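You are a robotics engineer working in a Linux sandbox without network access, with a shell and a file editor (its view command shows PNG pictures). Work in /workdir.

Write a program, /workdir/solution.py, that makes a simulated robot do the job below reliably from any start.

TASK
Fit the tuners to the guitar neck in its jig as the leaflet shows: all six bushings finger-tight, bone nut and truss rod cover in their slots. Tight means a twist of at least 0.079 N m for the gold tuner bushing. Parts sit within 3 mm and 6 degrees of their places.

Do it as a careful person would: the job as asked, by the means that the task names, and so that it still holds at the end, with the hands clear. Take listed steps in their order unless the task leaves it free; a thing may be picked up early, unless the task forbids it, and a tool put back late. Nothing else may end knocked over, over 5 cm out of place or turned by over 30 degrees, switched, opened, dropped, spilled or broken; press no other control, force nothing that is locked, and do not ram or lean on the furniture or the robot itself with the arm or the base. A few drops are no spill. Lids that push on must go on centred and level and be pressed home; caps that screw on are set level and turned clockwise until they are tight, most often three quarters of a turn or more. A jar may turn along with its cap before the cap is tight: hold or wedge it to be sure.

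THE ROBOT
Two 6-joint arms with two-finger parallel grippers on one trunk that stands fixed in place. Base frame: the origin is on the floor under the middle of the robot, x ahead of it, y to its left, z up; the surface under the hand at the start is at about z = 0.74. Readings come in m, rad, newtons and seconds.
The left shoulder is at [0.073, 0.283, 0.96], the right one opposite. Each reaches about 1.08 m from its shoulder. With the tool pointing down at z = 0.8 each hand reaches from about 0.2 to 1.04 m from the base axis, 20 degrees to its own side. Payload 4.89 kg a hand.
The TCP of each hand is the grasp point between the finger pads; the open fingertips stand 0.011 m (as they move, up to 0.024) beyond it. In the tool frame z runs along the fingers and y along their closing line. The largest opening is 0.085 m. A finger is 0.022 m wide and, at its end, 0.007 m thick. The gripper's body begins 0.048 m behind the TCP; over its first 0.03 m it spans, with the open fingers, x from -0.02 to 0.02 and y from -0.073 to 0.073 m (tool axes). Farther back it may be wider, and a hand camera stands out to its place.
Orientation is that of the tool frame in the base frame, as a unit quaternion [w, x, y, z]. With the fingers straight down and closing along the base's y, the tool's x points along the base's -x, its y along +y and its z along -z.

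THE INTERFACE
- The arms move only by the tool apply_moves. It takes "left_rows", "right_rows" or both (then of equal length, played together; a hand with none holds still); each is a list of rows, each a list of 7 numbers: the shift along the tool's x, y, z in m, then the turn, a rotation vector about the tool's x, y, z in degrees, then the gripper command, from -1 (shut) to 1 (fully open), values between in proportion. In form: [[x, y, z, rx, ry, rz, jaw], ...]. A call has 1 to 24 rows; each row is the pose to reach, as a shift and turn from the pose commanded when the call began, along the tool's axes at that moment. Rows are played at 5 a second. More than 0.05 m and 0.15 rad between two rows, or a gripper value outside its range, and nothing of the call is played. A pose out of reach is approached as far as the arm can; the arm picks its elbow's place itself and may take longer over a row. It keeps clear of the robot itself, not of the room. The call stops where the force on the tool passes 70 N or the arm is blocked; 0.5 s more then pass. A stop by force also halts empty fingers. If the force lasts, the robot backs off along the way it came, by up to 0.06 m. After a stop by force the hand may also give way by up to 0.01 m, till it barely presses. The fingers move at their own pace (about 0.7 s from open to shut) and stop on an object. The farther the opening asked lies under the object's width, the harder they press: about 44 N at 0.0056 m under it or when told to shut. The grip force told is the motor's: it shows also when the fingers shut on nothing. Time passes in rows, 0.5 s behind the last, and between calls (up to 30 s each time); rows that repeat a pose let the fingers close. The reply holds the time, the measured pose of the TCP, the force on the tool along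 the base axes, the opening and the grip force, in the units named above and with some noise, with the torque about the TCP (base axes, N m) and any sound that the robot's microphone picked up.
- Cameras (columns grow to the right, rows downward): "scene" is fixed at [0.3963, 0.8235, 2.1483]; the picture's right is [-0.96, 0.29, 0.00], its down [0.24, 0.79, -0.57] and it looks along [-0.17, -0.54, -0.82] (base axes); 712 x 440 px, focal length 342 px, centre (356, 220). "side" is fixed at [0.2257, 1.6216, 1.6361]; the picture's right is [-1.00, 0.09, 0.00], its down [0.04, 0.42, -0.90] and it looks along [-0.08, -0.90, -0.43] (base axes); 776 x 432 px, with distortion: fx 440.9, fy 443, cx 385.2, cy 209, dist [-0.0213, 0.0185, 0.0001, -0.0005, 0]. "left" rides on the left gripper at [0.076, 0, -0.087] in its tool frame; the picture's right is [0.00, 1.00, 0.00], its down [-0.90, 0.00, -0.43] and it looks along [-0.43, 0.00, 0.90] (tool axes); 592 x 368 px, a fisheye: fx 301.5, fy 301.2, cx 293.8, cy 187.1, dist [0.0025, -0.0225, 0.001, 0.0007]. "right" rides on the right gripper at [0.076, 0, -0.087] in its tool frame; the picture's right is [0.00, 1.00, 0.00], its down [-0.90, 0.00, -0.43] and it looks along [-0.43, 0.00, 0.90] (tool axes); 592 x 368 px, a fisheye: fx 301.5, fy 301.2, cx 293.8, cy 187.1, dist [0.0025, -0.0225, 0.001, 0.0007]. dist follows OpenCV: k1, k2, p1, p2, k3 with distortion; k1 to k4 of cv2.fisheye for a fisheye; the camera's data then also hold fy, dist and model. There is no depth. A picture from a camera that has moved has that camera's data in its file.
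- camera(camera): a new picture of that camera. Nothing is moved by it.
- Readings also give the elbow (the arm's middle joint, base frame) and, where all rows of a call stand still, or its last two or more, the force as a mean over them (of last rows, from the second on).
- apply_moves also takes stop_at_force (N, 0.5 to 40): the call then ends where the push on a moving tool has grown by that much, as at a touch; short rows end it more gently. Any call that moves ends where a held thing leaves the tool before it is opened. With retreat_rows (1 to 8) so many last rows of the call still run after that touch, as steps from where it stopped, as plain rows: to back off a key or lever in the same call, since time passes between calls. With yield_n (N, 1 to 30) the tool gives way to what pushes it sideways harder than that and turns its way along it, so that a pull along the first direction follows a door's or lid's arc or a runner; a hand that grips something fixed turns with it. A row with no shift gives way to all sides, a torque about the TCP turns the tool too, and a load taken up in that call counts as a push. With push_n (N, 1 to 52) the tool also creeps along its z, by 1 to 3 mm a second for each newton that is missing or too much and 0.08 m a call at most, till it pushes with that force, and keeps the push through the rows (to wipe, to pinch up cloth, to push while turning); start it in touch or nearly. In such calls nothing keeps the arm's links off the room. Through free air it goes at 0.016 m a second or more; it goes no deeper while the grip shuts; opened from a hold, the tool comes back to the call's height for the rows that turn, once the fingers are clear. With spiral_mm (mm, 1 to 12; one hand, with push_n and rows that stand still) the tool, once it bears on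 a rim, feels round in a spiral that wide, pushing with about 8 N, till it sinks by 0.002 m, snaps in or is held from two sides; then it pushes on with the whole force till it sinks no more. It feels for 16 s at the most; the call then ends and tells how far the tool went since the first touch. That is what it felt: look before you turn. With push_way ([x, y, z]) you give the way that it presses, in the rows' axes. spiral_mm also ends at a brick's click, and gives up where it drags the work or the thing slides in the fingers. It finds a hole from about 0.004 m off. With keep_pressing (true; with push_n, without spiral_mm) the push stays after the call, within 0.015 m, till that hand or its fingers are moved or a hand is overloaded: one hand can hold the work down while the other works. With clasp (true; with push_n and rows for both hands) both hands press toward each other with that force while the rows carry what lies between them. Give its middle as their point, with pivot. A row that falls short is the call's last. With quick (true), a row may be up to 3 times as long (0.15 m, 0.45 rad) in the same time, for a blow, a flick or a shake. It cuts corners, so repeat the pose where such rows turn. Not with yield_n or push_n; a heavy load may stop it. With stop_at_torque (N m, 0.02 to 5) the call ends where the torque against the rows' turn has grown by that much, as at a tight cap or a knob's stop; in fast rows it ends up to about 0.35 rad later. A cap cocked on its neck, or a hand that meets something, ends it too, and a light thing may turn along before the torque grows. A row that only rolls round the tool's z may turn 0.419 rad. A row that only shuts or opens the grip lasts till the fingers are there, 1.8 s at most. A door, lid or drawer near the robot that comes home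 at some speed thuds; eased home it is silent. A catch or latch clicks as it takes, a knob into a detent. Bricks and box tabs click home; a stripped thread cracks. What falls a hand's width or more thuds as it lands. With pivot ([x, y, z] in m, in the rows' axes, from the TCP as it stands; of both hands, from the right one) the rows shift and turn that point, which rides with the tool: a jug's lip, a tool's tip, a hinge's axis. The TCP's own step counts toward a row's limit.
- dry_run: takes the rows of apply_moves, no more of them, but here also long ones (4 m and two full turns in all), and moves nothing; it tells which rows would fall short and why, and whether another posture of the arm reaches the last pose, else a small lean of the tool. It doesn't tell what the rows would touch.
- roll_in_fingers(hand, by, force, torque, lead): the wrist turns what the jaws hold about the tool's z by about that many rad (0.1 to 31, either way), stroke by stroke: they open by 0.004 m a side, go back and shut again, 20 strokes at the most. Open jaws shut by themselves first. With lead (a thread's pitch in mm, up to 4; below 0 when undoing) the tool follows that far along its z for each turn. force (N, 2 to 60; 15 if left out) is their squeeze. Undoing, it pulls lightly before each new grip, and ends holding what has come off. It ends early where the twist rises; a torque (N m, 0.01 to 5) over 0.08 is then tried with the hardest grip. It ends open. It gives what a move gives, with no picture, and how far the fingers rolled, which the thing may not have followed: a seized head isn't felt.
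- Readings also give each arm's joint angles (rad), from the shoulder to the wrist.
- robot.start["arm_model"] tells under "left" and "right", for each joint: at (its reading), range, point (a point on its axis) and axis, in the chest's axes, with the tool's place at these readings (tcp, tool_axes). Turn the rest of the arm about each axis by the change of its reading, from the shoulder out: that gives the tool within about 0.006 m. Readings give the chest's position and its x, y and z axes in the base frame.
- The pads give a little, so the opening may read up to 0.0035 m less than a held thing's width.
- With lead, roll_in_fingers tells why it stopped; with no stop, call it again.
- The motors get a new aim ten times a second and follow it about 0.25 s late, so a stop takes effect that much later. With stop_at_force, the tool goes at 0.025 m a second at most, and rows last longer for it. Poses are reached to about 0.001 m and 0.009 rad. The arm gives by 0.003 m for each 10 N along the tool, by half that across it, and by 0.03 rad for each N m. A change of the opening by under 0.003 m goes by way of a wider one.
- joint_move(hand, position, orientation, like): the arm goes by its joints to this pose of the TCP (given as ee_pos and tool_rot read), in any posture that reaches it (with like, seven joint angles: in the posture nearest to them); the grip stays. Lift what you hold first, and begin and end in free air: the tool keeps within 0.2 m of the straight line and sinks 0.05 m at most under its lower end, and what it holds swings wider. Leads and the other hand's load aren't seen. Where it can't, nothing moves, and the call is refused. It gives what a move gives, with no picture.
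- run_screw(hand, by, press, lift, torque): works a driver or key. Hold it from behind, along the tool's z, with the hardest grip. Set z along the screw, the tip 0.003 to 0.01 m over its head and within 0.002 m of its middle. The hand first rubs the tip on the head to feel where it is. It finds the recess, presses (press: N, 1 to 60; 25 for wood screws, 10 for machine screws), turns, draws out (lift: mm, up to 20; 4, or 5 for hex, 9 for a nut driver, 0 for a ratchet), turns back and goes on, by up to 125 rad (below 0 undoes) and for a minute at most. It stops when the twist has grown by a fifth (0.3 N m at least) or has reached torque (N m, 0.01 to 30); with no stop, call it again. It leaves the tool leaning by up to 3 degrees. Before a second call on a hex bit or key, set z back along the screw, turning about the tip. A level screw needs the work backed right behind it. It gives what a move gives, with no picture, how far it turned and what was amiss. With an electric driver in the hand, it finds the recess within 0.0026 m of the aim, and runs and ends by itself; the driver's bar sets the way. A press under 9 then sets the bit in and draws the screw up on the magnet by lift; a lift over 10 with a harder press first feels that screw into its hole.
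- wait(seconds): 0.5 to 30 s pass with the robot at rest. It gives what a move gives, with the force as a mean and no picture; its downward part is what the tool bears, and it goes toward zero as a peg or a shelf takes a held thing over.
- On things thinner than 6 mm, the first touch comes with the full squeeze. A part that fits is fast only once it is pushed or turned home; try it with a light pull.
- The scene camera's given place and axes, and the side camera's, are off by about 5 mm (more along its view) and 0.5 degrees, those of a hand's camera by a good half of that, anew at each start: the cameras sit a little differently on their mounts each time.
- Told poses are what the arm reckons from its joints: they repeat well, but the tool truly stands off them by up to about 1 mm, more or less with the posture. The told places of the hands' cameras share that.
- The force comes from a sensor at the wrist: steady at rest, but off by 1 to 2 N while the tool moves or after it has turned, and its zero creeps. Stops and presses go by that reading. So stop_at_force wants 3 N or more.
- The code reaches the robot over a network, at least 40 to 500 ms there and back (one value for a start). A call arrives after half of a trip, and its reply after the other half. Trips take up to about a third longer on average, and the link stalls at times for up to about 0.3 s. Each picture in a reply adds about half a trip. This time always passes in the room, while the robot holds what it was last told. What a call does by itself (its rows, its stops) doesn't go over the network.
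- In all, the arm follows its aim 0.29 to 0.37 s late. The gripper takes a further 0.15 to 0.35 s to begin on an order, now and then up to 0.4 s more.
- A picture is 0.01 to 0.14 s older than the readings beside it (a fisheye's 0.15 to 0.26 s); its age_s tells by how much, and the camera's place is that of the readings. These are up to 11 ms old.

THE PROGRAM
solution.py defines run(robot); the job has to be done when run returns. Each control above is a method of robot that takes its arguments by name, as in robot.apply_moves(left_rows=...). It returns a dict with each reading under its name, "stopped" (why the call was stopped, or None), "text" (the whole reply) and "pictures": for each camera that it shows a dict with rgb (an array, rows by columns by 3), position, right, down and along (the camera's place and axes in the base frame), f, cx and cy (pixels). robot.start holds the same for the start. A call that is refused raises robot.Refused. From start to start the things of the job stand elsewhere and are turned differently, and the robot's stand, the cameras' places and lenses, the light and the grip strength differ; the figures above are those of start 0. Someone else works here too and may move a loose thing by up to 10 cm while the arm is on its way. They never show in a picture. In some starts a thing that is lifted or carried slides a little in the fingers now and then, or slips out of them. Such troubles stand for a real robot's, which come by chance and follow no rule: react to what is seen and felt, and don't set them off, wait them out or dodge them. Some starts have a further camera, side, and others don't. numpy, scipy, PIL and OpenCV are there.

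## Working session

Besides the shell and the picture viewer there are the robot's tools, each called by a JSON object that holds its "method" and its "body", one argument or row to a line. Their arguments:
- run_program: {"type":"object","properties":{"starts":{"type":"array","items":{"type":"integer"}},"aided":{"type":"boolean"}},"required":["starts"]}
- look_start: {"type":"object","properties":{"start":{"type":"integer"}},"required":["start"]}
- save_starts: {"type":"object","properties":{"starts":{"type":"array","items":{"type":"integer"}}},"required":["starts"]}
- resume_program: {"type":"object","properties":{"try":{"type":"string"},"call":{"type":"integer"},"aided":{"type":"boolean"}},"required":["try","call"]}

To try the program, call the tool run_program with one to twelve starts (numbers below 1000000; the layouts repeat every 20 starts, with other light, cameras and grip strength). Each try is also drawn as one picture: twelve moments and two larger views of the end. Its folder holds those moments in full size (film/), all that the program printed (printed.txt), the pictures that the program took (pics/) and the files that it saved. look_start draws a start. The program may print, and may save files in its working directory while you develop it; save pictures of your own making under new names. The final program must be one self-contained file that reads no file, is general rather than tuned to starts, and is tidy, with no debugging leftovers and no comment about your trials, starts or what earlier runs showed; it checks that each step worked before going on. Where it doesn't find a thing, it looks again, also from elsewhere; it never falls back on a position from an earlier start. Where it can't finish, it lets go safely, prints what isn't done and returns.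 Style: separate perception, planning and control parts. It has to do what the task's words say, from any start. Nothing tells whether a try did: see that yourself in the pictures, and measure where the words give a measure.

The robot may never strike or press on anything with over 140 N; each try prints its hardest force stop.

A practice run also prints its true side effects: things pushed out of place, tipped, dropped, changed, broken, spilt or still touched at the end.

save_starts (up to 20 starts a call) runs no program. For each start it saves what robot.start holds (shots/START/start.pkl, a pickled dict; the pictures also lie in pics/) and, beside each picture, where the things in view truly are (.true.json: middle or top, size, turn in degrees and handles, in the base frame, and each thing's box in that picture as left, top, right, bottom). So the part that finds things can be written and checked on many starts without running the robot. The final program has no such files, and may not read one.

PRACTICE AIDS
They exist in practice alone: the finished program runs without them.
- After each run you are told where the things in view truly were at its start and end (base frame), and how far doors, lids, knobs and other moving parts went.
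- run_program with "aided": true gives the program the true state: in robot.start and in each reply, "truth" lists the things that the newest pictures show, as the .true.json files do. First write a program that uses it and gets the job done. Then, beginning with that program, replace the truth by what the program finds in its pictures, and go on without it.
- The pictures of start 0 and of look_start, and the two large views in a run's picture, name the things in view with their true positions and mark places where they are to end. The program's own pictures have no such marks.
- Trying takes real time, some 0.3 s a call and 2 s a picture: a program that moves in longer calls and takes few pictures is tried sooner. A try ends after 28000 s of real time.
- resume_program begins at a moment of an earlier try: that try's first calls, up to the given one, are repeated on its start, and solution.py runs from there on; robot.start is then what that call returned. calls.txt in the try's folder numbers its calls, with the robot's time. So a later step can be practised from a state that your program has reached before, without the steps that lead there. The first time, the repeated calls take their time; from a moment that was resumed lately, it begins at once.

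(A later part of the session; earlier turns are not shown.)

{"method": "run_program", "body": {
  "starts": [40,41,42,43,44,45,46,47,48,49,50,51],
  "aided": true
}}

```text
start 40: the program ran to its end; ended at 1466 s after 663 calls; force stops 0; side effects: none; picture: runs/026_start40/film.png
truly, at the start (base frame, m): maple guitar neck middle [0.624, -0.249, 0.776], turned -92.0 degrees; tuner middle [0.641, 0.307, 0.76], turned 45.0 degrees; tuner middle [0.809, 0.119, 0.77], turned 60.0 degrees; tuner middle [0.708, 0.253, 0.77], turned 52.0 degrees; tuner middle [0.867, 0.233, 0.77], turned -90.0 degrees; tuner middle [0.702, 0.316, 0.76], turned 24.0 degrees; tuner middle [0.941, 0.206, 0.76], turned 135.0 degrees; slotted bone nut middle [0.614, 0.223, 0.758], turned 0.0 degrees; cream truss rod cover middle [0.787, 0.319, 0.745], turned 58.0 degrees; gold tuner bushing middle [0.99, 0.352, 0.745], turned -146.0 degrees; gold tuner bushing middle [0.613, 0.124, 0.755], turned -104.0 degrees; gold tuner bushing middle [0.793, 0.241, 0.755], turned 19.0 degrees; gold tuner bushing middle [0.847, 0.289, 0.745], turned -61.0 degrees; gold tuner bushing middle [0.923, 0.14, 0.747], turned 5.0 degrees; gold tuner bushing middle [0.911, 0.083, 0.745], turned 106.0 degrees; neck board middle [0.624, -0.255, 0.752], turned -92.0 degrees
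truly, at the end (base frame, m): maple guitar neck middle [0.8, -0.257, 0.794], turned -90.0 degrees; tuner middle [0.834, -0.007, 0.789], turned 90.0 degrees; tuner middle [0.834, -0.045, 0.789], turned 90.0 degrees; tuner middle [0.766, -0.045, 0.789], turned -90.0 degrees; tuner middle [0.766, -0.007, 0.789], turned -90.0 degrees; tuner middle [0.834, 0.031, 0.789], turned 90.0 degrees; tuner middle [0.766, 0.031, 0.789], turned -90.0 degrees; slotted bone nut middle [0.8, -0.107, 0.805], turned -90.0 degrees; cream truss rod cover middle [0.8, -0.076, 0.795], turned -90.0 degrees; gold tuner bushing middle [0.821, 0.031, 0.804], turned -164.0 degrees; gold tuner bushing middle [0.779, 0.031, 0.804], turned -47.0 degrees; gold tuner bushing middle [0.821, -0.045, 0.804], turned -29.0 degrees; gold tuner bushing middle [0.779, -0.045, 0.804], turned -90.0 degrees; gold tuner bushing middle [0.821, -0.007, 0.804], turned 131.0 degrees; gold tuner bushing middle [0.779, -0.007, 0.804], turned 105.0 degrees; neck board middle [0.624, -0.255, 0.752], turned -92.0 degrees
Setback with the bushings: the left hand was stopped: the held thing left the tool (test)
Setback with the bushings: the left hand was stopped: the held thing left the tool (test)
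Setback with the truss rod cover: the left hand was stopped: the held thing left the tool (test)
Setback with the truss rod cover: the left hand was stopped: the held thing left the tool (test)
inverted cover
All is fitted.
sim 1466 s, calls 663, pics 199, cpu 50, real 2164

start 41: the program ran to its end; ended at 1426 s after 825 calls; force stops 0; side effects: none; picture: runs/026_start41/film.png
truly, at the start (base frame, m): maple guitar neck middle [0.519, -0.21, 0.776], turned -90.0 degrees; tuner middle [0.758, 0.277, 0.77], turned 38.0 degrees; tuner middle [0.621, 0.27, 0.77], turned 101.0 degrees; tuner middle [0.844, 0.304, 0.75], turned -74.0 degrees; tuner middle [0.847, 0.355, 0.76], turned 162.0 degrees; tuner middle [0.526, 0.131, 0.751], turned 92.0 degrees; tuner middle [0.581, 0.206, 0.77], turned 65.0 degrees; slotted bone nut middle [0.514, 0.273, 0.758], turned 0.0 degrees; cream truss rod cover middle [0.461, 0.19, 0.745], turned -17.0 degrees; gold tuner bushing middle [0.607, 0.308, 0.755], turned -136.0 degrees; gold tuner bushing middle [0.599, 0.136, 0.745], turned -98.0 degrees; gold tuner bushing middle [0.968, 0.224, 0.745], turned -178.0 degrees; gold tuner bushing middle [0.668, 0.318, 0.745], turned 16.0 degrees; gold tuner bushing middle [0.611, -0.03, 0.745], turned 169.0 degrees; gold tuner bushing middle [0.757, 0.341, 0.745], turned 73.0 degrees; neck board middle [0.518, -0.216, 0.752], turned -90.0 degrees
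truly, at the end (base frame, m): maple guitar neck middle [0.7, -0.206, 0.794], turned -90.0 degrees; tuner middle [0.666, 0.005, 0.789], turned -90.0 degrees; tuner middle [0.734, 0.005, 0.789], turned 90.0 degrees; tuner middle [0.734, 0.081, 0.789], turned 89.0 degrees; tuner middle [0.666, 0.044, 0.789], turned -91.0 degrees; tuner middle [0.666, 0.082, 0.789], turned -90.0 degrees; tuner middle [0.734, 0.044, 0.789], turned 90.0 degrees; slotted bone nut middle [0.7, -0.056, 0.805], turned -90.0 degrees; cream truss rod cover middle [0.7, -0.025, 0.795], turned 90.0 degrees; gold tuner bushing middle [0.68, 0.044, 0.804], turned -154.0 degrees; gold tuner bushing middle [0.679, 0.081, 0.804], turned -75.0 degrees; gold tuner bushing middle [0.679, 0.005, 0.804], turned -180.0 degrees; gold tuner bushing middle [0.721, 0.005, 0.804], turned 91.0 degrees; gold tuner bushing middle [0.721, 0.081, 0.804], turned 93.0 degrees; gold tuner bushing middle [0.721, 0.044, 0.804], turned 47.0 degrees; neck board middle [0.518, -0.216, 0.752], turned -90.0 degrees
Setback with the bushings: the left hand was stopped: the held thing left the tool (test)
Setback with the bushings: the left hand was stopped: the held thing left the tool (test)
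Setback with the truss rod cover: the left hand was stopped: the held thing left the tool (test)
inverted cover
Setback with the truss rod cover: the cover has left the fingers
inverted cover
All is fitted.
sim 1426 s, calls 825, pics 251, cpu 75, real 2357

start 42: the program ran to its end; ended at 2181 s after 1276 calls; force stops 0; side effects: none; picture: runs/026_start42/film.png
truly, at the start (base frame, m): maple guitar neck middle [0.493, -0.387, 0.776], turned -91.0 degrees; tuner middle [0.723, 0.272, 0.76], turned 75.0 degrees; tuner middle [0.759, 0.008, 0.76], turned -116.0 degrees; tuner middle [0.555, 0.233, 0.762], turned -138.0 degrees; tuner middle [0.464, 0.074, 0.771], turned -137.0 degrees; tuner middle [0.467, 0.268, 0.76], turned -129.0 degrees; tuner middle [0.75, -0.094, 0.76], turned 103.0 degrees; slotted bone nut middle [0.464, 0.173, 0.758], turned 0.0 degrees; cream truss rod cover middle [0.679, 0.051, 0.745], turned -161.0 degrees; gold tuner bushing middle [0.91, 0.162, 0.745], turned -161.0 degrees; gold tuner bushing middle [0.532, 0.168, 0.755], turned -56.0 degrees; gold tuner bushing middle [0.607, 0.237, 0.745], turned 35.0 degrees; gold tuner bushing middle [0.406, 0.092, 0.745], turned 38.0 degrees; gold tuner bushing middle [0.735, 0.155, 0.755], turned -109.0 degrees; gold tuner bushing middle [0.427, 0.172, 0.747], turned 80.0 degrees; tuner jig middle [0.65, -0.312, 0.768], turned -90.0 degrees
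truly, at the end (base frame, m): maple guitar neck middle [0.651, -0.307, 0.794], turned -90.0 degrees; tuner middle [0.685, -0.095, 0.789], turned 90.0 degrees; tuner middle [0.615, -0.056, 0.789], turned -90.0 degrees; tuner middle [0.685, -0.018, 0.789], turned 90.0 degrees; tuner middle [0.616, -0.094, 0.789], turned -91.0 degrees; tuner middle [0.685, -0.056, 0.789], turned 91.0 degrees; tuner middle [0.616, -0.018, 0.789], turned -90.0 degrees; slotted bone nut middle [0.464, 0.173, 0.758], turned 0.0 degrees; cream truss rod cover middle [0.672, 0.058, 0.746], turned -176.0 degrees; gold tuner bushing middle [0.629, -0.056, 0.804], turned 151.0 degrees; gold tuner bushing middle [0.671, -0.056, 0.804], turned -74.0 degrees; gold tuner bushing middle [0.629, -0.094, 0.804], turned 13.0 degrees; gold tuner bushing middle [0.671, -0.095, 0.804], turned 32.0 degrees; gold tuner bushing middle [0.687, 0.03, 0.749], turned 37.0 degrees; gold tuner bushing middle [0.671, -0.018, 0.804], turned 57.0 degrees; neck board middle [0.493, -0.393, 0.752], turned -91.0 degrees
truly, parts that move: door lever turns from 0 (shut) to 40 (open) degrees: -0 at the start, -0 to -0 on the way, -0 at the end
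Setback with the bushings: the left hand was stopped: the held thing left the tool (test)
Setback with the bushings: the fingers closed to 0.0 mm at a bushing
Setback with the bushings: the left hand was stopped: the held thing left the tool (test)
Setback with the bushings: the fingers cannot get at a bushing
Setback with the bushings: the fingers cannot get at a bushing
Setback with the bushings: the fingers cannot get at a bushing
Setback with the bushings: the fingers cannot get at a bushing
Setback with the bushings: the fingers cannot get at a bushing
Setback with the bushings: the fingers cannot get at a bushing
Setback with the bushings: no bushing is in sight
Setback with the bushings: no bushing is in sight
Setback with the bushings: the fingers cannot get at a bushing
Setback with the bushings: the fingers closed to 0.0 mm at a bushing
Setback with the bushings: the fingers cannot get at a bushing
Setback with the bushings: the fingers cannot get at a bushing
Not done: the bushings, the bone nut, the truss rod cover, the last check
sim 2181 s, calls 1276, pics 514, cpu 346, real 3690

start 43: the program ran to its end; ended at 1586 s after 973 calls; force stops 0; side effects: nk cover on the floor; picture: runs/026_start43/film.png
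truly, at the start (base frame, m): maple guitar neck middle [0.662, -0.204, 0.776], turned -92.0 degrees; tuner middle [0.796, 0.317, 0.763], turned 44.0 degrees; tuner middle [0.573, 0.295, 0.76], turned 160.0 degrees; tuner middle [0.773, 0.248, 0.77], turned 150.0 degrees; tuner middle [0.652, 0.291, 0.77], turned -13.0 degrees; tuner middle [0.714, 0.338, 0.76], turned -156.0 degrees; tuner middle [0.844, 0.387, 0.76], turned -178.0 degrees; slotted bone nut middle [0.614, 0.273, 0.758], turned 0.0 degrees; cream truss rod cover middle [0.566, 0.224, 0.745], turned -179.0 degrees; gold tuner bushing middle [0.64, 0.367, 0.745], turned -133.0 degrees; gold tuner bushing middle [0.89, 0.137, 0.745], turned -51.0 degrees; gold tuner bushing middle [0.573, -0.063, 0.745], turned -2.0 degrees; gold tuner bushing middle [0.898, 0.327, 0.745], turned 30.0 degrees; neck board middle [0.661, -0.21, 0.752], turned -92.0 degrees; tuner jig middle [0.8, -0.212, 0.768], turned -90.0 degrees; red tuner board middle [0.75, 0.237, 0.749], turned -90.0 degrees
truly, at the end (base frame, m): maple guitar neck middle [0.8, -0.206, 0.794], turned -90.0 degrees; tuner middle [0.766, 0.082, 0.789], turned -90.0 degrees; tuner middle [0.834, 0.044, 0.789], turned 90.0 degrees; tuner middle [0.834, 0.005, 0.789], turned 90.0 degrees; tuner middle [0.766, 0.005, 0.789], turned -90.0 degrees; tuner middle [0.834, 0.082, 0.789], turned 90.0 degrees; tuner middle [0.766, 0.044, 0.789], turned -90.0 degrees; slotted bone nut middle [0.8, -0.056, 0.805], turned -90.0 degrees; cream truss rod cover middle [0.309, 0.414, 0.005], turned 163.0 degrees; gold tuner bushing middle [0.779, 0.082, 0.804], turned 107.0 degrees; gold tuner bushing middle [0.779, 0.005, 0.804], turned -89.0 degrees; gold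 tuner bushing middle [0.821, 0.005, 0.804], turned -15.0 degrees; gold tuner bushing middle [0.779, 0.044, 0.804], turned -75.0 degrees; gold tuner bushing middle [0.821, 0.082, 0.804], turned -89.0 degrees; gold tuner bushing middle [0.821, 0.044, 0.804], turned -15.0 degrees
Setback with the bushings: the left hand was stopped: the held thing left the tool (test)
Setback with the bushings: the left hand was stopped: the held thing left the tool (test)
Setback with the truss rod cover: the left hand was stopped: the held thing left the tool (test)
Setback with the truss rod cover: the left hand was stopped: the held thing left the tool (test)
Setback with the truss rod cover: no cover is in sight
Setback with the truss rod cover: no cover is in sight
Not done: the truss rod cover, the last check
sim 1586 s, calls 973, pics 345, cpu 161, real 2632

start 44: the program ran to its end; ended at 1508 s after 874 calls; force stops 0; side effects: none; picture: runs/026_start44/film.png
truly, at the start (base frame, m): maple guitar neck middle [0.563, -0.238, 0.776], turned -89.0 degrees; tuner middle [0.807, 0.39, 0.76], turned 7.0 degrees; tuner middle [0.577, 0.216, 0.77], turned 82.0 degrees; tuner middle [0.653, 0.228, 0.77], turned 87.0 degrees; tuner middle [0.747, 0.423, 0.76], turned -94.0 degrees; tuner middle [0.603, 0.319, 0.77], turned -107.0 degrees; tuner middle [0.791, 0.019, 0.76], turned 13.0 degrees; slotted bone nut middle [0.514, 0.323, 0.758], turned 0.0 degrees; cream truss rod cover middle [0.549, 0.418, 0.745], turned 30.0 degrees; gold tuner bushing middle [0.471, 0.227, 0.745], turned 53.0 degrees; gold tuner bushing middle [0.801, 0.219, 0.755], turned -71.0 degrees; gold tuner bushing middle [0.817, 0.293, 0.747], turned -86.0 degrees; gold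 tuner bushing middle [0.506, 0.218, 0.755], turned 54.0 degrees; gold tuner bushing middle [0.616, 0.174, 0.745], turned -171.0 degrees; gold tuner bushing middle [0.668, 0.425, 0.745], turned -115.0 degrees; red tuner board middle [0.65, 0.287, 0.749], turned -90.0 degrees
truly, at the end (base frame, m): maple guitar neck middle [0.701, -0.157, 0.794], turned -90.0 degrees; tuner middle [0.666, 0.093, 0.789], turned -90.0 degrees; tuner middle [0.735, 0.093, 0.789], turned 90.0 degrees; tuner middle [0.735, 0.055, 0.789], turned 90.0 degrees; tuner middle [0.666, 0.131, 0.789], turned -90.0 degrees; tuner middle [0.666, 0.055, 0.789], turned -90.0 degrees; tuner middle [0.735, 0.131, 0.789], turned 90.0 degrees; slotted bone nut middle [0.7, -0.007, 0.805], turned -90.0 degrees; cream truss rod cover middle [0.701, 0.024, 0.795], turned -90.0 degrees; gold tuner bushing middle [0.68, 0.093, 0.804], turned 61.0 degrees; gold tuner bushing middle [0.722, 0.093, 0.804], turned -74.0 degrees; gold tuner bushing middle [0.68, 0.055, 0.804], turned 103.0 degrees; gold tuner bushing middle [0.722, 0.131, 0.804], turned -14.0 degrees; gold tuner bushing middle [0.722, 0.055, 0.804], turned 164.0 degrees; gold tuner bushing middle [0.68, 0.131, 0.804], turned -134.0 degrees; neck board middle [0.563, -0.244, 0.752], turned -89.0 degrees
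Setback with the bushings: the left hand was stopped: the held thing left the tool (test)
Setback with the bushings: the left hand was stopped: the held thing left the tool (test)
Setback with the truss rod cover: the left hand was stopped: the held thing left the tool (test)
Setback with the truss rod cover: the left hand was stopped: the held thing left the tool (test)
inverted cover
All is fitted.
sim 1508 s, calls 874, pics 300, cpu 107, real 2572

start 45: the program ran to its end; ended at 1546 s after 756 calls; force stops 0; side effects: none; picture: runs/026_start45/film.png
truly, at the start (base frame, m): maple guitar neck middle [0.562, -0.33, 0.776], turned -92.0 degrees; tuner middle [0.85, 0.093, 0.76], turned -169.0 degrees; tuner middle [0.613, 0.244, 0.76], turned -161.0 degrees; tuner middle [0.803, 0.019, 0.76], turned -146.0 degrees; tuner middle [0.682, 0.14, 0.77], turned 88.0 degrees; tuner middle [0.687, 0.093, 0.77], turned -130.0 degrees; tuner middle [0.679, 0.233, 0.762], turned 160.0 degrees; slotted bone nut middle [0.514, 0.173, 0.758], turned 0.0 degrees; cream truss rod cover middle [0.56, 0.257, 0.745], turned 178.0 degrees; gold tuner bushing middle [0.569, 0.077, 0.755], turned -167.0 degrees; gold tuner bushing middle [0.474, -0.054, 0.745], turned 96.0 degrees; gold tuner bushing middle [0.478, 0.183, 0.745], turned -90.0 degrees; gold tuner bushing middle [0.823, 0.199, 0.745], turned -123.0 degrees; gold tuner bushing middle [0.615, 0.072, 0.755], turned -80.0 degrees; gold tuner bushing middle [0.504, 0.25, 0.745], turned -98.0 degrees; tuner jig middle [0.7, -0.312, 0.768], turned -90.0 degrees
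truly, at the end (base frame, m): maple guitar neck middle [0.701, -0.307, 0.794], turned -90.0 degrees; tuner middle [0.735, -0.056, 0.789], turned 90.0 degrees; tuner middle [0.734, -0.018, 0.789], turned 90.0 degrees; tuner middle [0.666, -0.056, 0.789], turned -90.0 degrees; tuner middle [0.735, -0.094, 0.789], turned 90.0 degrees; tuner middle [0.666, -0.094, 0.789], turned -90.0 degrees; tuner middle [0.666, -0.018, 0.789], turned -90.0 degrees; slotted bone nut middle [0.701, -0.157, 0.805], turned -90.0 degrees; cream truss rod cover middle [0.701, -0.126, 0.795], turned -90.0 degrees; gold tuner bushing middle [0.722, -0.056, 0.804], turned -137.0 degrees; gold tuner bushing middle [0.68, -0.056, 0.804], turned 91.0 degrees; gold tuner bushing middle [0.722, -0.094, 0.804], turned -104.0 degrees; gold tuner bushing middle [0.721, -0.018, 0.804], turned -150.0 degrees; gold tuner bushing middle [0.68, -0.094, 0.804], turned -44.0 degrees; gold tuner bushing middle [0.679, -0.018, 0.804], turned -158.0 degrees; neck board middle [0.562, -0.336, 0.752], turned -92.0 degrees
Setback with the bushings: the left hand was stopped: the held thing left the tool (test)
Setback with the bushings: the left hand was stopped: the held thing left the tool (test)
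Setback with the bushings: the fingers closed to 8.4 mm at a bushing
Setback with the truss rod cover: the left hand was stopped: the held thing left the tool (test)
Setback with the truss rod cover: the left hand was stopped: the held thing left the tool (test)
inverted cover
All is fitted.
sim 1545 s, calls 756, pics 223, cpu 72, real 2478

start 46: the program ran to its end; ended at 1478 s after 883 calls; force stops 0; side effects: none; picture: runs/026_start46/film.png
truly, at the start (base frame, m): maple guitar neck middle [0.563, -0.214, 0.776], turned -90.0 degrees; tuner middle [0.597, 0.333, 0.77], turned 175.0 degrees; tuner middle [0.869, 0.345, 0.76], turned 5.0 degrees; tuner middle [0.747, 0.389, 0.76], turned 159.0 degrees; tuner middle [0.744, 0.29, 0.77], turned 21.0 degrees; tuner middle [0.502, 0.4, 0.76], turned 166.0 degrees; tuner middle [0.85, 0.359, 0.75], turned -70.0 degrees; slotted bone nut middle [0.514, 0.323, 0.758], turned 0.0 degrees; cream truss rod cover middle [0.512, 0.215, 0.755], turned 91.0 degrees; gold tuner bushing middle [0.913, 0.311, 0.745], turned -41.0 degrees; gold tuner bushing middle [0.475, 0.074, 0.745], turned 127.0 degrees; gold tuner bushing middle [0.463, -0.08, 0.745], turned -99.0 degrees; gold tuner bushing middle [0.509, 0.273, 0.755], turned -68.0 degrees; gold tuner bushing middle [0.612, 0.197, 0.745], turned 30.0 degrees; gold tuner bushing middle [0.472, 0.181, 0.745], turned 164.0 degrees; tuner jig middle [0.7, -0.162, 0.768], turned -90.0 degrees
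truly, at the end (base frame, m): maple guitar neck middle [0.7, -0.156, 0.794], turned -90.0 degrees; tuner middle [0.734, 0.055, 0.789], turned 89.0 degrees; tuner middle [0.666, 0.093, 0.789], turned -90.0 degrees; tuner middle [0.666, 0.132, 0.789], turned -90.0 degrees; tuner middle [0.666, 0.055, 0.789], turned -90.0 degrees; tuner middle [0.734, 0.094, 0.789], turned 90.0 degrees; tuner middle [0.734, 0.131, 0.789], turned 90.0 degrees; slotted bone nut middle [0.701, -0.007, 0.805], turned -90.0 degrees; cream truss rod cover middle [0.699, 0.024, 0.795], turned -90.0 degrees; gold tuner bushing middle [0.679, 0.055, 0.804], turned -59.0 degrees; gold tuner bushing middle [0.721, 0.093, 0.804], turned -87.0 degrees; gold tuner bushing middle [0.721, 0.131, 0.804], turned -135.0 degrees; gold tuner bushing middle [0.721, 0.056, 0.804], turned 0.0 degrees; gold tuner bushing middle [0.679, 0.132, 0.804], turned 100.0 degrees; gold tuner bushing middle [0.679, 0.093, 0.804], turned 94.0 degrees; red tuner board middle [0.65, 0.287, 0.749], turned -90.0 degrees
Setback with the bushings: the left hand was stopped: the held thing left the tool (test)
Setback with the bushings: the left hand was stopped: the held thing left the tool (test)
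Setback with the truss rod cover: the left hand was stopped: the held thing left the tool (test)
Setback with the truss rod cover: the left hand was stopped: the held thing left the tool (test)
Setback with the truss rod cover: the left hand was stopped: the held thing left the tool (test)
inverted cover
All is fitted.
sim 1478 s, calls 883, pics 272, cpu 88, real 2378

start 47: the program ran to its end; ended at 1212 s after 631 calls; force stops 0; side effects: none; picture: runs/026_start47/film.png
truly, at the start (base frame, m): maple guitar neck middle [0.65, -0.265, 0.776], turned -88.0 degrees; tuner middle [0.604, 0.186, 0.772], turned -148.0 degrees; tuner middle [0.931, 0.274, 0.76], turned -174.0 degrees; tuner middle [0.75, 0.178, 0.77], turned 175.0 degrees; tuner middle [0.865, 0.38, 0.76], turned 87.0 degrees; tuner middle [0.901, 0.078, 0.76], turned 27.0 degrees; tuner middle [0.809, 0.197, 0.77], turned -131.0 degrees; slotted bone nut middle [0.614, 0.273, 0.758], turned 0.0 degrees; cream truss rod cover middle [0.67, 0.366, 0.745], turned -41.0 degrees; gold tuner bushing middle [0.87, 0.284, 0.755], turned 107.0 degrees; gold tuner bushing middle [0.951, 0.36, 0.745], turned 101.0 degrees; gold tuner bushing middle [0.719, 0.34, 0.745], turned -154.0 degrees; gold tuner bushing middle [0.558, 0.022, 0.745], turned 27.0 degrees; gold tuner bushing middle [0.902, 0.152, 0.745], turned 170.0 degrees; gold tuner bushing middle [0.942, 0.193, 0.745], turned 29.0 degrees; red tuner board middle [0.75, 0.237, 0.749], turned -90.0 degrees
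truly, at the end (base frame, m): maple guitar neck middle [0.801, -0.206, 0.794], turned -90.0 degrees; tuner middle [0.766, 0.045, 0.789], turned -90.0 degrees; tuner middle [0.835, 0.045, 0.789], turned 90.0 degrees; tuner middle [0.834, 0.006, 0.789], turned 90.0 degrees; tuner middle [0.835, 0.082, 0.789], turned 90.0 degrees; tuner middle [0.766, 0.082, 0.789], turned -90.0 degrees; tuner middle [0.766, 0.006, 0.789], turned -90.0 degrees; slotted bone nut middle [0.801, -0.056, 0.805], turned -90.0 degrees; cream truss rod cover middle [0.801, -0.025, 0.795], turned -90.0 degrees; gold tuner bushing middle [0.821, 0.006, 0.804], turned 105.0 degrees; gold tuner bushing middle [0.822, 0.082, 0.804], turned 107.0 degrees; gold tuner bushing middle [0.78, 0.006, 0.804], turned 166.0 degrees; gold tuner bushing middle [0.78, 0.082, 0.804], turned -15.0 degrees; gold tuner bushing middle [0.822, 0.045, 0.804], turned -104.0 degrees; gold tuner bushing middle [0.78, 0.045, 0.804], turned -9.0 degrees; neck board middle [0.65, -0.271, 0.752], turned -88.0 degrees
Setback with the bushings: the left hand was stopped: the held thing left the tool (test)
Setback with the truss rod cover: the left hand was stopped: the held thing left the tool (test)
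inverted cover
All is fitted.
sim 1212 s, calls 631, pics 194, cpu 52, real 1952

start 48: the program ran to its end; ended at 1507 s after 760 calls; force stops 0; side effects: none; picture: runs/026_start48/film.png
truly, at the start (base frame, m): maple guitar neck middle [0.568, -0.447, 0.776], turned -90.0 degrees; tuner middle [0.529, 0.136, 0.76], turned 179.0 degrees; tuner middle [0.641, 0.228, 0.76], turned -130.0 degrees; tuner middle [0.726, 0.167, 0.763], turned -37.0 degrees; tuner middle [0.799, 0.112, 0.77], turned 29.0 degrees; tuner middle [0.888, -0.05, 0.76], turned -2.0 degrees; tuner middle [0.893, 0.085, 0.76], turned 95.0 degrees; slotted bone nut middle [0.564, 0.123, 0.758], turned 0.0 degrees; cream truss rod cover middle [0.514, -0.045, 0.745], turned -110.0 degrees; gold tuner bushing middle [0.58, 0.256, 0.745], turned 105.0 degrees; gold tuner bushing middle [0.927, 0.167, 0.745], turned -144.0 degrees; gold tuner bushing middle [0.977, 0.206, 0.745], turned 46.0 degrees; gold tuner bushing middle [0.727, 0.003, 0.745], turned -54.0 degrees; gold tuner bushing middle [0.66, -0.002, 0.745], turned 83.0 degrees; gold tuner bushing middle [0.66, -0.073, 0.745], turned -111.0 degrees; tuner jig middle [0.75, -0.362, 0.768], turned -90.0 degrees
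truly, at the end (base frame, m): maple guitar neck middle [0.751, -0.357, 0.794], turned -90.0 degrees; tuner middle [0.785, -0.106, 0.789], turned 91.0 degrees; tuner middle [0.716, -0.068, 0.789], turned -90.0 degrees; tuner middle [0.716, -0.106, 0.789], turned -91.0 degrees; tuner middle [0.716, -0.144, 0.789], turned -90.0 degrees; tuner middle [0.785, -0.144, 0.789], turned 90.0 degrees; tuner middle [0.785, -0.068, 0.789], turned 90.0 degrees; slotted bone nut middle [0.75, -0.207, 0.805], turned -90.0 degrees; cream truss rod cover middle [0.75, -0.176, 0.795], turned -90.0 degrees; gold tuner bushing middle [0.73, -0.144, 0.804], turned 61.0 degrees; gold tuner bushing middle [0.73, -0.106, 0.804], turned -148.0 degrees; gold tuner bushing middle [0.729, -0.068, 0.804], turned 24.0 degrees; gold tuner bushing middle [0.771, -0.068, 0.804], turned 0.0 degrees; gold tuner bushing middle [0.772, -0.144, 0.804], turned 15.0 degrees; gold tuner bushing middle [0.772, -0.106, 0.804], turned 167.0 degrees; neck board middle [0.568, -0.453, 0.752], turned -90.0 degrees
Setback with the bushings: the left hand was stopped: the held thing left the tool (test)
Setback with the bushings: the left hand was stopped: the held thing left the tool (test)
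Setback with the truss rod cover: the left hand was stopped: the held thing left the tool (test)
Setback with the truss rod cover: the left hand was stopped: the held thing left the tool (test)
Setback with the truss rod cover: the left hand was stopped: the held thing left the tool (test)
All is fitted.
sim 1507 s, calls 760, pics 230, cpu 54, real 2284

start 49: the program ran to its end; ended at 1819 s after 1047 calls; force stops 0; side effects: none; picture: runs/026_start49/film.png
truly, at the start (base frame, m): maple guitar neck middle [0.517, -0.345, 0.776], turned -91.0 degrees; tuner middle [0.573, 0.212, 0.77], turned -160.0 degrees; tuner middle [0.457, 0.262, 0.76], turned -71.0 degrees; tuner middle [0.631, 0.247, 0.76], turned 155.0 degrees; tuner middle [0.697, 0.262, 0.76], turned 164.0 degrees; tuner middle [0.774, 0.225, 0.76], turned 81.0 degrees; tuner middle [0.788, 0.085, 0.75], turned -71.0 degrees; slotted bone nut middle [0.464, 0.173, 0.758], turned 0.0 degrees; cream truss rod cover middle [0.43, 0.157, 0.747], turned -154.0 degrees; gold tuner bushing middle [0.88, 0.115, 0.745], turned 91.0 degrees; gold tuner bushing middle [0.421, -0.144, 0.745], turned -121.0 degrees; gold tuner bushing middle [0.413, 0.11, 0.745], turned -21.0 degrees; gold tuner bushing middle [0.766, 0.157, 0.747], turned -89.0 degrees; gold tuner bushing middle [0.764, -0.099, 0.745], turned -10.0 degrees; gold tuner bushing middle [0.442, 0.068, 0.755], turned -43.0 degrees; tuner jig middle [0.65, -0.312, 0.768], turned -90.0 degrees
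truly, at the end (base frame, m): maple guitar neck middle [0.65, -0.307, 0.794], turned -90.0 degrees; tuner middle [0.684, -0.094, 0.789], turned 90.0 degrees; tuner middle [0.616, -0.094, 0.789], turned -90.0 degrees; tuner middle [0.684, -0.018, 0.789], turned 90.0 degrees; tuner middle [0.616, -0.056, 0.789], turned -90.0 degrees; tuner middle [0.684, -0.056, 0.789], turned 90.0 degrees; tuner middle [0.616, -0.018, 0.789], turned -90.0 degrees; slotted bone nut middle [0.464, 0.173, 0.758], turned 0.0 degrees; cream truss rod cover middle [0.43, 0.157, 0.747], turned -154.0 degrees; gold tuner bushing middle [0.671, -0.094, 0.804], turned 75.0 degrees; gold tuner bushing middle [0.671, -0.056, 0.804], turned -148.0 degrees; gold tuner bushing middle [0.579, -0.061, 0.747], turned -178.0 degrees; gold tuner bushing middle [0.629, -0.056, 0.804], turned -156.0 degrees; gold tuner bushing middle [0.629, -0.094, 0.804], turned -30.0 degrees; gold tuner bushing middle [0.59, -0.059, 0.759], turned 51.0 degrees; neck board middle [0.517, -0.351, 0.752], turned -91.0 degrees
Setback with the bushings: the left hand was stopped: the held thing left the tool (test)
Setback with the bushings: the left hand was stopped: the held thing left the tool (test)
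Setback with the bushings: the fingers cannot get at a bushing
Setback with the bushings: the fingers cannot get at a bushing
Setback with the bushings: the fingers cannot get at a bushing
Setback with the bushings: the fingers cannot get at a bushing
Setback with the bushings: no bushing is in sight
Setback with the bushings: no bushing is in sight
Setback with the bushings: the fingers cannot get at a bushing
Setback with the bushings: no bushing is in sight
Not done: the bushings, the bone nut, the truss rod cover, the last check
sim 1819 s, calls 1047, pics 418, cpu 264, real 3049

start 50: the program ran to its end; ended at 1672 s after 816 calls; force stops 0; side effects: none; picture: runs/026_start50/film.png
truly, at the start (base frame, m): maple guitar neck middle [0.504, -0.333, 0.776], turned -92.0 degrees; tuner middle [0.553, 0.229, 0.771], turned 128.0 degrees; tuner middle [0.817, 0.135, 0.76], turned 119.0 degrees; tuner middle [0.751, 0.09, 0.762], turned 19.0 degrees; tuner middle [0.773, 0.207, 0.76], turned 5.0 degrees; tuner middle [0.725, 0.254, 0.77], turned 159.0 degrees; tuner middle [0.495, 0.309, 0.76], turned 19.0 degrees; slotted bone nut middle [0.464, 0.223, 0.758], turned 0.0 degrees; cream truss rod cover middle [0.411, -0.002, 0.745], turned -175.0 degrees; gold tuner bushing middle [0.678, 0.138, 0.755], turned 12.0 degrees; gold tuner bushing middle [0.403, 0.202, 0.745], turned -34.0 degrees; gold tuner bushing middle [0.448, 0.097, 0.745], turned 0.0 degrees; gold tuner bushing middle [0.632, 0.289, 0.745], turned 128.0 degrees; gold tuner bushing middle [0.496, 0.158, 0.755], turned -174.0 degrees; gold tuner bushing middle [0.414, 0.132, 0.745], turned -95.0 degrees; red tuner board middle [0.6, 0.187, 0.749], turned -90.0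 degrees
truly, at the end (base frame, m): maple guitar neck middle [0.65, -0.257, 0.794], turned -90.0 degrees; tuner middle [0.685, -0.045, 0.789], turned 90.0 degrees; tuner middle [0.685, 0.031, 0.789], turned 90.0 degrees; tuner middle [0.616, 0.031, 0.789], turned -90.0 degrees; tuner middle [0.616, -0.045, 0.789], turned -90.0 degrees; tuner middle [0.685, -0.007, 0.789], turned 90.0 degrees; tuner middle [0.616, -0.006, 0.789], turned -90.0 degrees; slotted bone nut middle [0.65, -0.107, 0.805], turned -90.0 degrees; cream truss rod cover middle [0.65, -0.076, 0.795], turned -90.0 degrees; gold tuner bushing middle [0.671, -0.007, 0.804], turned -49.0 degrees; gold tuner bushing middle [0.63, 0.031, 0.804], turned -89.0 degrees; gold tuner bushing middle [0.63, -0.045, 0.804], turned -105.0 degrees; gold tuner bushing middle [0.672, -0.045, 0.804], turned 90.0 degrees; gold tuner bushing middle [0.672, 0.031, 0.804], turned -180.0 degrees; gold tuner bushing middle [0.63, -0.006, 0.804], turned -78.0 degrees; neck board middle [0.504, -0.339, 0.752], turned -92.0 degrees
Setback with the bushings: the left hand was stopped: the held thing left the tool (test)
Setback with the bushings: the left hand was stopped: the held thing left the tool (test)
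Setback with the bone nut: the left hand has no view of the place [1.07 0.11 0.75]
Setback with the truss rod cover: the left hand was stopped: the held thing left the tool (test)
Setback with the truss rod cover: the left hand was stopped: the held thing left the tool (test)
inverted cover
All is fitted.
sim 1672 s, calls 816, pics 270, cpu 93, real 2471

start 51: the program ran to its end; ended at 4672 s after 2559 calls; force stops 0; side effects: none; picture: runs/026_start51/film.png
truly, at the start (base frame, m): maple guitar neck middle [0.525, -0.213, 0.776], turned -90.0 degrees; tuner middle [0.652, 0.306, 0.77], turned -109.0 degrees; tuner middle [0.838, 0.231, 0.76], turned -105.0 degrees; tuner middle [0.604, 0.187, 0.771], turned -128.0 degrees; tuner middle [0.832, 0.326, 0.75], turned -63.0 degrees; tuner middle [0.687, 0.374, 0.76], turned 27.0 degrees; tuner middle [0.551, 0.376, 0.76], turned -145.0 degrees; slotted bone nut middle [0.514, 0.273, 0.758], turned 0.0 degrees; cream truss rod cover middle [0.514, 0.202, 0.757], turned -90.0 degrees; gold tuner bushing middle [0.555, 0.177, 0.755], turned 179.0 degrees; gold tuner bushing middle [0.607, 0.104, 0.745], turned -58.0 degrees; gold tuner bushing middle [0.558, 0.334, 0.745], turned 104.0 degrees; gold tuner bushing middle [0.494, 0.333, 0.745], turned 71.0 degrees; gold tuner bushing middle [0.814, 0.154, 0.745], turned -13.0 degrees; neck board middle [0.525, -0.219, 0.752], turned -90.0 degrees; tuner jig middle [0.7, -0.212, 0.768], turned -90.0 degrees
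truly, at the end (base frame, m): maple guitar neck middle [0.701, -0.207, 0.794], turned -90.0 degrees; tuner middle [0.666, 0.006, 0.789], turned -90.0 degrees; tuner middle [0.666, 0.043, 0.789], turned -90.0 degrees; tuner middle [0.735, 0.005, 0.789], turned 90.0 degrees; tuner middle [0.735, 0.081, 0.789], turned 90.0 degrees; tuner middle [0.666, 0.081, 0.789], turned -90.0 degrees; tuner middle [0.735, 0.043, 0.789], turned 90.0 degrees; slotted bone nut middle [0.514, 0.273, 0.758], turned 0.0 degrees; cream truss rod cover middle [0.514, 0.202, 0.757], turned -90.0 degrees; gold tuner bushing middle [0.722, 0.081, 0.804], turned 107.0 degrees; gold tuner bushing middle [0.679, 0.043, 0.804], turned -77.0 degrees; gold tuner bushing middle [0.721, 0.005, 0.804], turned 25.0 degrees; gold tuner bushing middle [0.721, 0.043, 0.804], turned 105.0 degrees; gold tuner bushing middle [0.679, 0.005, 0.804], turned 46.0 degrees; neck board middle [0.525, -0.219, 0.752], turned -90.0 degrees
s stopped: stopped in row 14 (left hand): the held thing left the tool; the commanded pose is now the measured one
Setback with the tuners: the tuner does not go into its seat
Setback with the bushings: the left hand was stopped: the held thing left the tool (test)
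Setback with the bushings: the left hand was stopped: the held thing left the tool (test)
Setback with the bushings: the fingers cannot get at a bushing
Setback with the bushings: the fingers cannot get at a bushing
Setback with the bushings: the fingers cannot get at a bushing
Setback with the bushings: the fingers cannot get at a bushing
Setback with the bushings: the fingers cannot get at a bushing
Setback with the bushings: the fingers cannot get at a bushing
Setback with the bushings: the fingers cannot get at a bushing
Setback with the bushings: the fingers cannot get at a bushing
Setback with the bushings: the fingers cannot get at a bushing
Setback with the bushings: the fingers cannot get at a bushing
Setback with the bushings: the fingers cannot get at a bushing
Setback with the bushings: the fingers cannot get at a bushing
Setback with the bushings: the fingers cannot get at a bushing
Setback with the bushings: the fingers cannot get at a bushing
Setback with the bushings: the fingers cannot get at a bushing
Setback with the bushings: the fingers cannot get at a bushing
Setback with the bushings: the fingers cannot get at a bushing
Setback with the bushings: the fingers cannot get at a bushing
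Setback with the bushings: the fingers cannot get at a bushing
Setback with the bushings: the fingers cannot get at a bushing
Setback with the bushings: the fingers cannot get at a bushing
Setback with the bushings: the fingers cannot get at a bushing
Setback with the bushings: the fingers cannot get at a bushing
Setback with the bushings: the fingers cannot get at a bushing
Setback with the bushings: the fingers cannot get at a bushing
Setback with the bushings: the fingers cannot get at a bushing
Setback with the bushings: the fingers cannot get at a bushing
Setback with the bushings: the fingers cannot get at a bushing
Setback with the bushings: the fingers cannot get at a bushing
Setback with the bushings: the fingers cannot get at a bushing
Setback with the bushings: the fingers cannot get at a bushing
Setback with the bushings: the fingers cannot get at a bushing
Not done: the bushings, the bone nut, the truss rod cover, the last check
sim 4672 s, calls 2559, pics 1102, cpu 878, real 7255
```

```bash
cd /workdir; for s in 42 49 51 43; do echo "=== $s"; grep -n -E "DROP|TRUTH|! |plan_handling" runs/026_start$s/trace.txt | awk '/DROP/{f=1} f' | cut -c1-250 | head -24; done
```

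```text
=== 42
831:  665.4 #401       DROP bushing row 11 of 14
834:  668.8 #403     ! insert the left hand was stopped: the held thing left the tool (test)
835:  668.8 #403   ! fetch the left hand was stopped: the held thing left the tool (test)
866:  690.9 #420       off 4 None None seat [ 0.6712 -0.018   0.8045] TRUTH []
915:  716.9 #440       middle [0.7037 0.0399 0.7471] TRUTH ['gold tuner bushing [0.704 0.04  0.747] yaw -51.0 tilt 47']
916:  716.9 #440     < plan_handling _, [left, right], Lead(bushing P([0.7    0.0413 0.7433] yaw 73.9 tilt 46.0) s0.30 bushing), [] = [Grasp(left bushing held [-10.9335   2.7763  27.8569] z[ 0.82 -0.47 -0.33] w14.7 o19.7 c6.11), P([0.6424 0.1041 0.78
926:  734.3 #447     ! pick the fingers closed to 0.0 mm at a bushing
927:  734.3 #447   ! fetch the fingers closed to 0.0 mm at a bushing
951:  745.2 #455       middle [0.7023 0.0366 0.7471] TRUTH ['gold tuner bushing [0.702 0.036 0.747] yaw -32.0 tilt 47']
952:  745.2 #455     < plan_handling _, [left, right], Lead(bushing P([0.7006 0.0402 0.7433] yaw 24.7 tilt 46.0) s0.30 bushing), [P([0.7003 0.0466 0.7729] yaw 119.9 tilt 150.0)] = [Grasp(left bushing held [16.4317  0.     22.8961] z[-0.99 -0.   -0.13
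962:  760.5 #462       DROP bushing row 8 of 25
965:  763.9 #464     ! set_down the left hand was stopped: the held thing left the tool (test)
966:  763.9 #464   ! fetch the left hand was stopped: the held thing left the tool (test)
999:  779.8 #477       middle [0.6846 0.0311 0.7475] TRUTH ['gold tuner bushing [0.686 0.03  0.748] yaw 113.0 tilt 117']
1000:  779.8 #477     < plan_handling _, [left, right], Lead(bushing P([0.6874 0.0265 0.7487] yaw -161.1 tilt 102.0) s0.25 bushing), [P([0.7003 0.0466 0.7729] yaw 119.9 tilt 150.0)] = None cpu 1.0
1001:  779.8 #477   ! fetch the fingers cannot get at a bushing
1021:  789.7 #483       middle [0.6852 0.0312 0.7478] TRUTH ['gold tuner bushing [0.686 0.03  0.748] yaw 113.0 tilt 117']
1022:  789.7 #483     < plan_handling _, [left, right], Lead(bushing P([0.6878 0.0265 0.7489] yaw -117.2 tilt 102.0) s0.25 bushing), [P([0.7003 0.0466 0.7729] yaw 119.9 tilt 150.0)] = None cpu 0.9
1023:  789.7 #483   ! fetch the fingers cannot get at a bushing
1043:  799.1 #489       middle [0.6849 0.0314 0.7478] TRUTH ['gold tuner bushing [0.686 0.03  0.748] yaw 113.0 tilt 117']
1044:  799.1 #489     < plan_handling _, [left, right], Lead(bushing P([0.6875 0.0267 0.7489] yaw -118.1 tilt 102.0) s0.25 bushing), [P([0.7003 0.0466 0.7729] yaw 119.9 tilt 150.0)] = None cpu 0.9
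1045:  799.1 #489   ! fetch the fingers cannot get at a bushing
1077:  816.0 #501       middle [0.6851 0.0313 0.7478] TRUTH ['gold tuner bushing [0.686 0.03  0.748] yaw 113.0 tilt 117']
1078:  816.0 #501     < plan_handling _, [left, right], Lead(bushing P([0.6876 0.0265 0.7489] yaw -120.4 tilt 102.0) s0.25 bushing), [P([0.7003 0.0466 0.7729] yaw 119.9 tilt 150.0)] = None cpu 0.9
=== 49
657:  550.2 #320       DROP bushing row 13 of 20
660:  553.7 #322     ! insert the left hand was stopped: the held thing left the tool (test)
661:  553.7 #322   ! fetch the left hand was stopped: the held thing left the tool (test)
692:  576.5 #339       off 3 None None seat [ 0.6287 -0.0564  0.8045] TRUTH []
735:  601.0 #359       middle [0.4418 0.0684 0.7555] TRUTH ['gold tuner bushing [0.442 0.068 0.755] yaw -43.0 tilt 0']
736:  601.0 #359     < plan_handling _, [left, right], Lead(bushing P([0.4418 0.0684 0.75  ] yaw 76.4 tilt 0.0) s0.16 bushing), [] = [Grasp(left bushing held [ 0.     -0.     29.8664] z[-0.  0. -1.] w11.8 o23.8 c0.43), None] cpu 0.1
748:  615.8 #366       DROP bushing row 12 of 18
751:  619.3 #368     ! insert the left hand was stopped: the held thing left the tool (test)
752:  619.3 #368   ! fetch the left hand was stopped: the held thing left the tool (test)
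798:  648.0 #391       middle [ 0.5794 -0.0611  0.7473] TRUTH ['gold tuner bushing [ 0.579 -0.061  0.747] yaw -178.0 tilt 90', 'gold tuner bushing [ 0.59  -0.059  0.759] yaw 51.0 tilt 0']
799:  648.0 #391     < plan_handling _, [left, right], Lead(bushing P([ 0.5797 -0.0665  0.7484] yaw -170.4 tilt 102.0) s0.16 bushing), [] = None cpu 1.3
800:  648.0 #391   ! fetch the fingers cannot get at a bushing
817:  657.1 #397       middle [ 0.5794 -0.0609  0.7472] TRUTH ['gold tuner bushing [ 0.579 -0.061  0.747] yaw -178.0 tilt 90', 'gold tuner bushing [ 0.59  -0.059  0.759] yaw 51.0 tilt 0']
818:  657.1 #397     < plan_handling _, [left, right], Lead(bushing P([ 0.5796 -0.0663  0.7484] yaw -171.4 tilt 102.0) s0.16 bushing), [] = None cpu 1.2
819:  657.1 #397   ! fetch the fingers cannot get at a bushing
834:  666.6 #403       middle [0.8795 0.1148 0.7455] TRUTH ['gold tuner bushing [0.88  0.115 0.745] yaw 91.0 tilt 0']
835:  666.6 #403     < plan_handling _, [left, right], Lead(bushing P([0.8795 0.1148 0.74  ] yaw 31.0 tilt 0.0) s0.25 bushing), [] = [Grasp(left bushing held [-0.      0.     29.8664] z[ 0.  0. -1.] w11.8 o23.8 c0.45), None] cpu 0.1
880:  707.8 #426         off 0 [ 0.1489  0.4523 -0.1878] deg 44.4 tilt 1.1 seat [ 0.6708 -0.0944  0.8047] TRUTH ['gold tuner bushing [ 0.671 -0.094  0.804] yaw 75.0 tilt 0']
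896:  715.3 #432       middle [ 0.7637 -0.0992  0.7455] TRUTH ['gold tuner bushing [ 0.764 -0.099  0.745] yaw -10.0 tilt 0']
897:  715.3 #432     < plan_handling _, [left, right], Lead(bushing P([ 0.7637 -0.0992  0.74  ] yaw -9.6 tilt 0.0) s0.21 bushing), [] = [Grasp(left bushing held [-0.      0.     29.8664] z[ 0. -0. -1.] w11.8 o23.8 c0.43), None] cpu 0.1
927:  746.0 #448         off 1 [0.0972 0.2524 0.0807] deg 2.5 tilt 2.3 seat [ 0.6288 -0.0946  0.8044] TRUTH ['gold tuner bushing [ 0.629 -0.094  0.804] yaw -30.0 tilt 0']
943:  754.1 #454       middle [ 0.4205 -0.1437  0.7455] TRUTH ['gold tuner bushing [ 0.421 -0.144  0.745] yaw -121.0 tilt 0']
944:  754.1 #454     < plan_handling _, [left, right], Lead(bushing P([ 0.4205 -0.1437  0.74  ] yaw 57.2 tilt 0.0) s0.17 bushing), [] = [Grasp(left bushing held [-0.     -0.     29.8664] z[ 0.  0. -1.] w11.8 o23.8 c0.43), None] cpu 0.1
975:  786.4 #471         off 2 [0.3167 0.4041 0.0266] deg 5.1 tilt 2.5 seat [ 0.6709 -0.0568  0.804 ] TRUTH ['gold tuner bushing [ 0.671 -0.056  0.804] yaw -148.0 tilt 0']
=== 51
1079:  950.8 #535       DROP bushing row 4 of 11
1082:  954.3 #537     ! insert the left hand was stopped: the held thing left the tool (test)
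1083:  954.3 #537   ! fetch the left hand was stopped: the held thing left the tool (test)
1114:  977.9 #554       off 4 None None seat [0.7215 0.0808 0.8042] TRUTH []
1152: 1003.6 #574       middle [0.7893 0.0233 0.7455] TRUTH ['gold tuner bushing [0.79  0.023 0.745] yaw 78.0 tilt 180']
1153: 1003.6 #574     < plan_handling _, [left, right], Lead(bushing P([0.7893 0.0233 0.751 ] yaw 106.3 tilt 180.0) s0.27 bushing), [] = [Grasp(left bushing held [-3.9317 -0.     18.5086] z[ 0.26 -0.    0.97] w15.0 o27.0 c8.78), P([0.7047 0.2247 0.77
1163: 1021.0 #581       DROP bushing row 8 of 21
1166: 1024.7 #583     ! set_down the left hand was stopped: the held thing left the tool (test)
1167: 1024.7 #583   ! fetch the left hand was stopped: the held thing left the tool (test)
1218: 1055.9 #606       middle [0.7461 0.1008 0.7582] TRUTH []
1219: 1055.9 #606     < plan_handling _, [left, right], Lead(bushing P([0.7461 0.1008 0.7637] yaw -47.0 tilt 180.0) s0.23 bushing), [] = None cpu 1.8
1220: 1055.9 #606   ! fetch the fingers cannot get at a bushing
1237: 1066.4 #612       middle [0.7461 0.1011 0.7582] TRUTH []
1238: 1066.4 #612     < plan_handling _, [left, right], Lead(bushing P([0.7461 0.1011 0.7637] yaw -103.5 tilt 180.0) s0.23 bushing), [] = None cpu 2.1
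1239: 1066.4 #612   ! fetch the fingers cannot get at a bushing
1256: 1077.3 #618       middle [0.7461 0.1011 0.7582] TRUTH []
1257: 1077.3 #618     < plan_handling _, [left, right], Lead(bushing P([0.7461 0.1011 0.7637] yaw -164.1 tilt 180.0) s0.23 bushing), [] = None cpu 2.2
1258: 1077.3 #618   ! fetch the fingers cannot get at a bushing
1292: 1099.3 #630       middle [0.7461 0.101  0.7582] TRUTH []
1293: 1099.3 #630     < plan_handling _, [left, right], Lead(bushing P([0.7461 0.101  0.7637] yaw -68.9 tilt 180.0) s0.23 bushing), [] = None cpu 2.3
1294: 1099.3 #630   ! fetch the fingers cannot get at a bushing
1347: 1142.7 #654       middle [0.6073 0.1043 0.7455] TRUTH ['gold tuner bushing [0.607 0.104 0.745] yaw -58.0 tilt 0']
1348: 1142.7 #654     < plan_handling _, [left, right], Lead(bushing P([0.6073 0.1043 0.74  ] yaw 4.2 tilt 0.0) s0.19 bushing), [] = [Grasp(left bushing held [-0.      0.     29.8664] z[ 0. -0. -1.] w11.8 o23.8 c0.43), None] cpu 0.1
1380: 1175.8 #672         off 3 [-0.4178  0.3803  0.1446] deg 12.5 tilt 1.3 seat [0.6797 0.0429 0.8039] TRUTH ['gold tuner bushing [0.679 0.043 0.804] yaw -77.0 tilt 0']
=== 43
894:  727.5 #439       DROP bushing row 19 of 23
897:  730.9 #441     ! insert the left hand was stopped: the held thing left the tool (test)
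898:  730.9 #441   ! fetch the left hand was stopped: the held thing left the tool (test)
929:  751.9 #458       off 3 None None seat [0.7783 0.0437 0.8033] TRUTH []
972:  774.9 #478       middle [0.792  0.0727 0.8004] TRUTH ['gold tuner bushing [0.793 0.073 0.801] yaw -78.0 tilt 0']
973:  774.9 #478     < plan_handling _, [left, right], Lead(bushing P([0.792  0.0727 0.7949] yaw 42.3 tilt 0.0) s0.19 bushing), [] = [Grasp(left bushing held [ 0.      0.     29.8664] z[-0.  0. -1.] w11.8 o19.8 c0.93), None] cpu 0.1
1003:  803.0 #494         off 3 [-0.3489  0.0665  0.4217] deg 14.6 tilt 1.1 seat [0.7785 0.0437 0.8032] TRUTH ['gold tuner bushing [0.779 0.044 0.804] yaw -75.0 tilt 0']
1019:  810.0 #500       middle [0.9173 0.0537 0.7454] TRUTH ['gold tuner bushing [0.918 0.054 0.745] yaw -102.0 tilt 0']
1020:  810.0 #500     < plan_handling _, [left, right], Lead(bushing P([0.9173 0.0537 0.7399] yaw 16.8 tilt 0.0) s0.27 bushing), [] = [Grasp(left bushing held [ 9.5442  0.     29.7844] z[-0.13 -0.   -0.99] w12.5 o24.5 c3.17), None] cpu 0.8
1050:  840.7 #516         off 4 [0.2785 0.2881 0.1308] deg 4.0 tilt 1.5 seat [0.8207 0.0821 0.8034] TRUTH ['gold tuner bushing [0.821 0.082 0.804] yaw -89.0 tilt 0']
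1066:  847.7 #522       middle [0.6395 0.3671 0.7454] TRUTH ['gold tuner bushing [0.64  0.367 0.745] yaw -133.0 tilt 0']
1067:  847.7 #522     < plan_handling _, [left, right], Lead(bushing P([0.6395 0.3671 0.7399] yaw 46.0 tilt 0.0) s0.20 bushing), [] = [Grasp(left bushing held [-0.      0.     29.8664] z[ 0. -0. -1.] w11.8 o23.8 c0.43), None] cpu 0.1
1081:  865.0 #531       DROP bushing row 13 of 19
1084:  868.3 #533     ! insert the left hand was stopped: the held thing left the tool (test)
1085:  868.3 #533   ! fetch the left hand was stopped: the held thing left the tool (test)
1117:  883.0 #546       middle [0.7664 0.1322 0.7471] TRUTH ['gold tuner bushing [0.768 0.132 0.747] yaw -49.0 tilt 47']
1118:  883.0 #546     < plan_handling _, [left, right], Lead(bushing P([0.7641 0.129  0.7433] yaw 125.3 tilt 46.0) s0.22 bushing), [] = [Grasp(left bushing held [12.9708  2.0321 23.5865] z[-0.63 -0.35 -0.69] w15.7 o23.7 c1.84), P([0.7891 0.2191 0.777
1149:  920.6 #565       middle [0.7896 0.2107 0.7554] TRUTH ['gold tuner bushing [0.791 0.211 0.755] yaw 130.0 tilt 0']
1150:  920.6 #565     < plan_handling _, [left, right], Lead(bushing P([0.7896 0.2107 0.7499] yaw 8.1 tilt 0.0) s1.00 bushing), [] = [Grasp(left bushing held [-0.      0.     29.8664] z[ 0. -0. -1.] w11.8 o23.8 c0.43), None] cpu 0.1
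1194:  958.0 #587         off 5 [-0.3248  0.0014  0.4947] deg 19.9 tilt 1.7 seat [0.7786 0.0818 0.8033] TRUTH ['gold tuner bushing [0.779 0.082 0.804] yaw 107.0 tilt 0']
1210:  965.1 #593       middle [0.6126 0.273  0.7582] TRUTH ['slotted bone nut [0.614 0.273 0.758] yaw 0.0 tilt 0']
1211:  965.1 #593     < plan_handling _, [left, right], Lead(nut P([0.6126 0.273  0.7539] yaw -0.1 tilt 0.0) s0.20 nut), [] = [Grasp(left nut held [-0.     -0.     27.5907] z[ 0. -0. -1.] w6.0 o18.0 c-0.00), None] cpu 0.1
1257: 1006.6 #617         off 0 [ 0.2172  0.4685 -1.0765] deg 0.7 tilt 0.6 seat [ 0.7999 -0.0567  0.8044] TRUTH ['slotted bone nut [ 0.8   -0.056  0.805] yaw -90.0 tilt 0']
1275: 1023.3 #626       off 0 [ 0.1528  0.2985 -1.2712] deg 0.7 tilt 0.6 seat [ 0.7999 -0.0565  0.8044] TRUTH ['slotted bone nut [ 0.8   -0.056  0.805] yaw -90.0 tilt 0']
```

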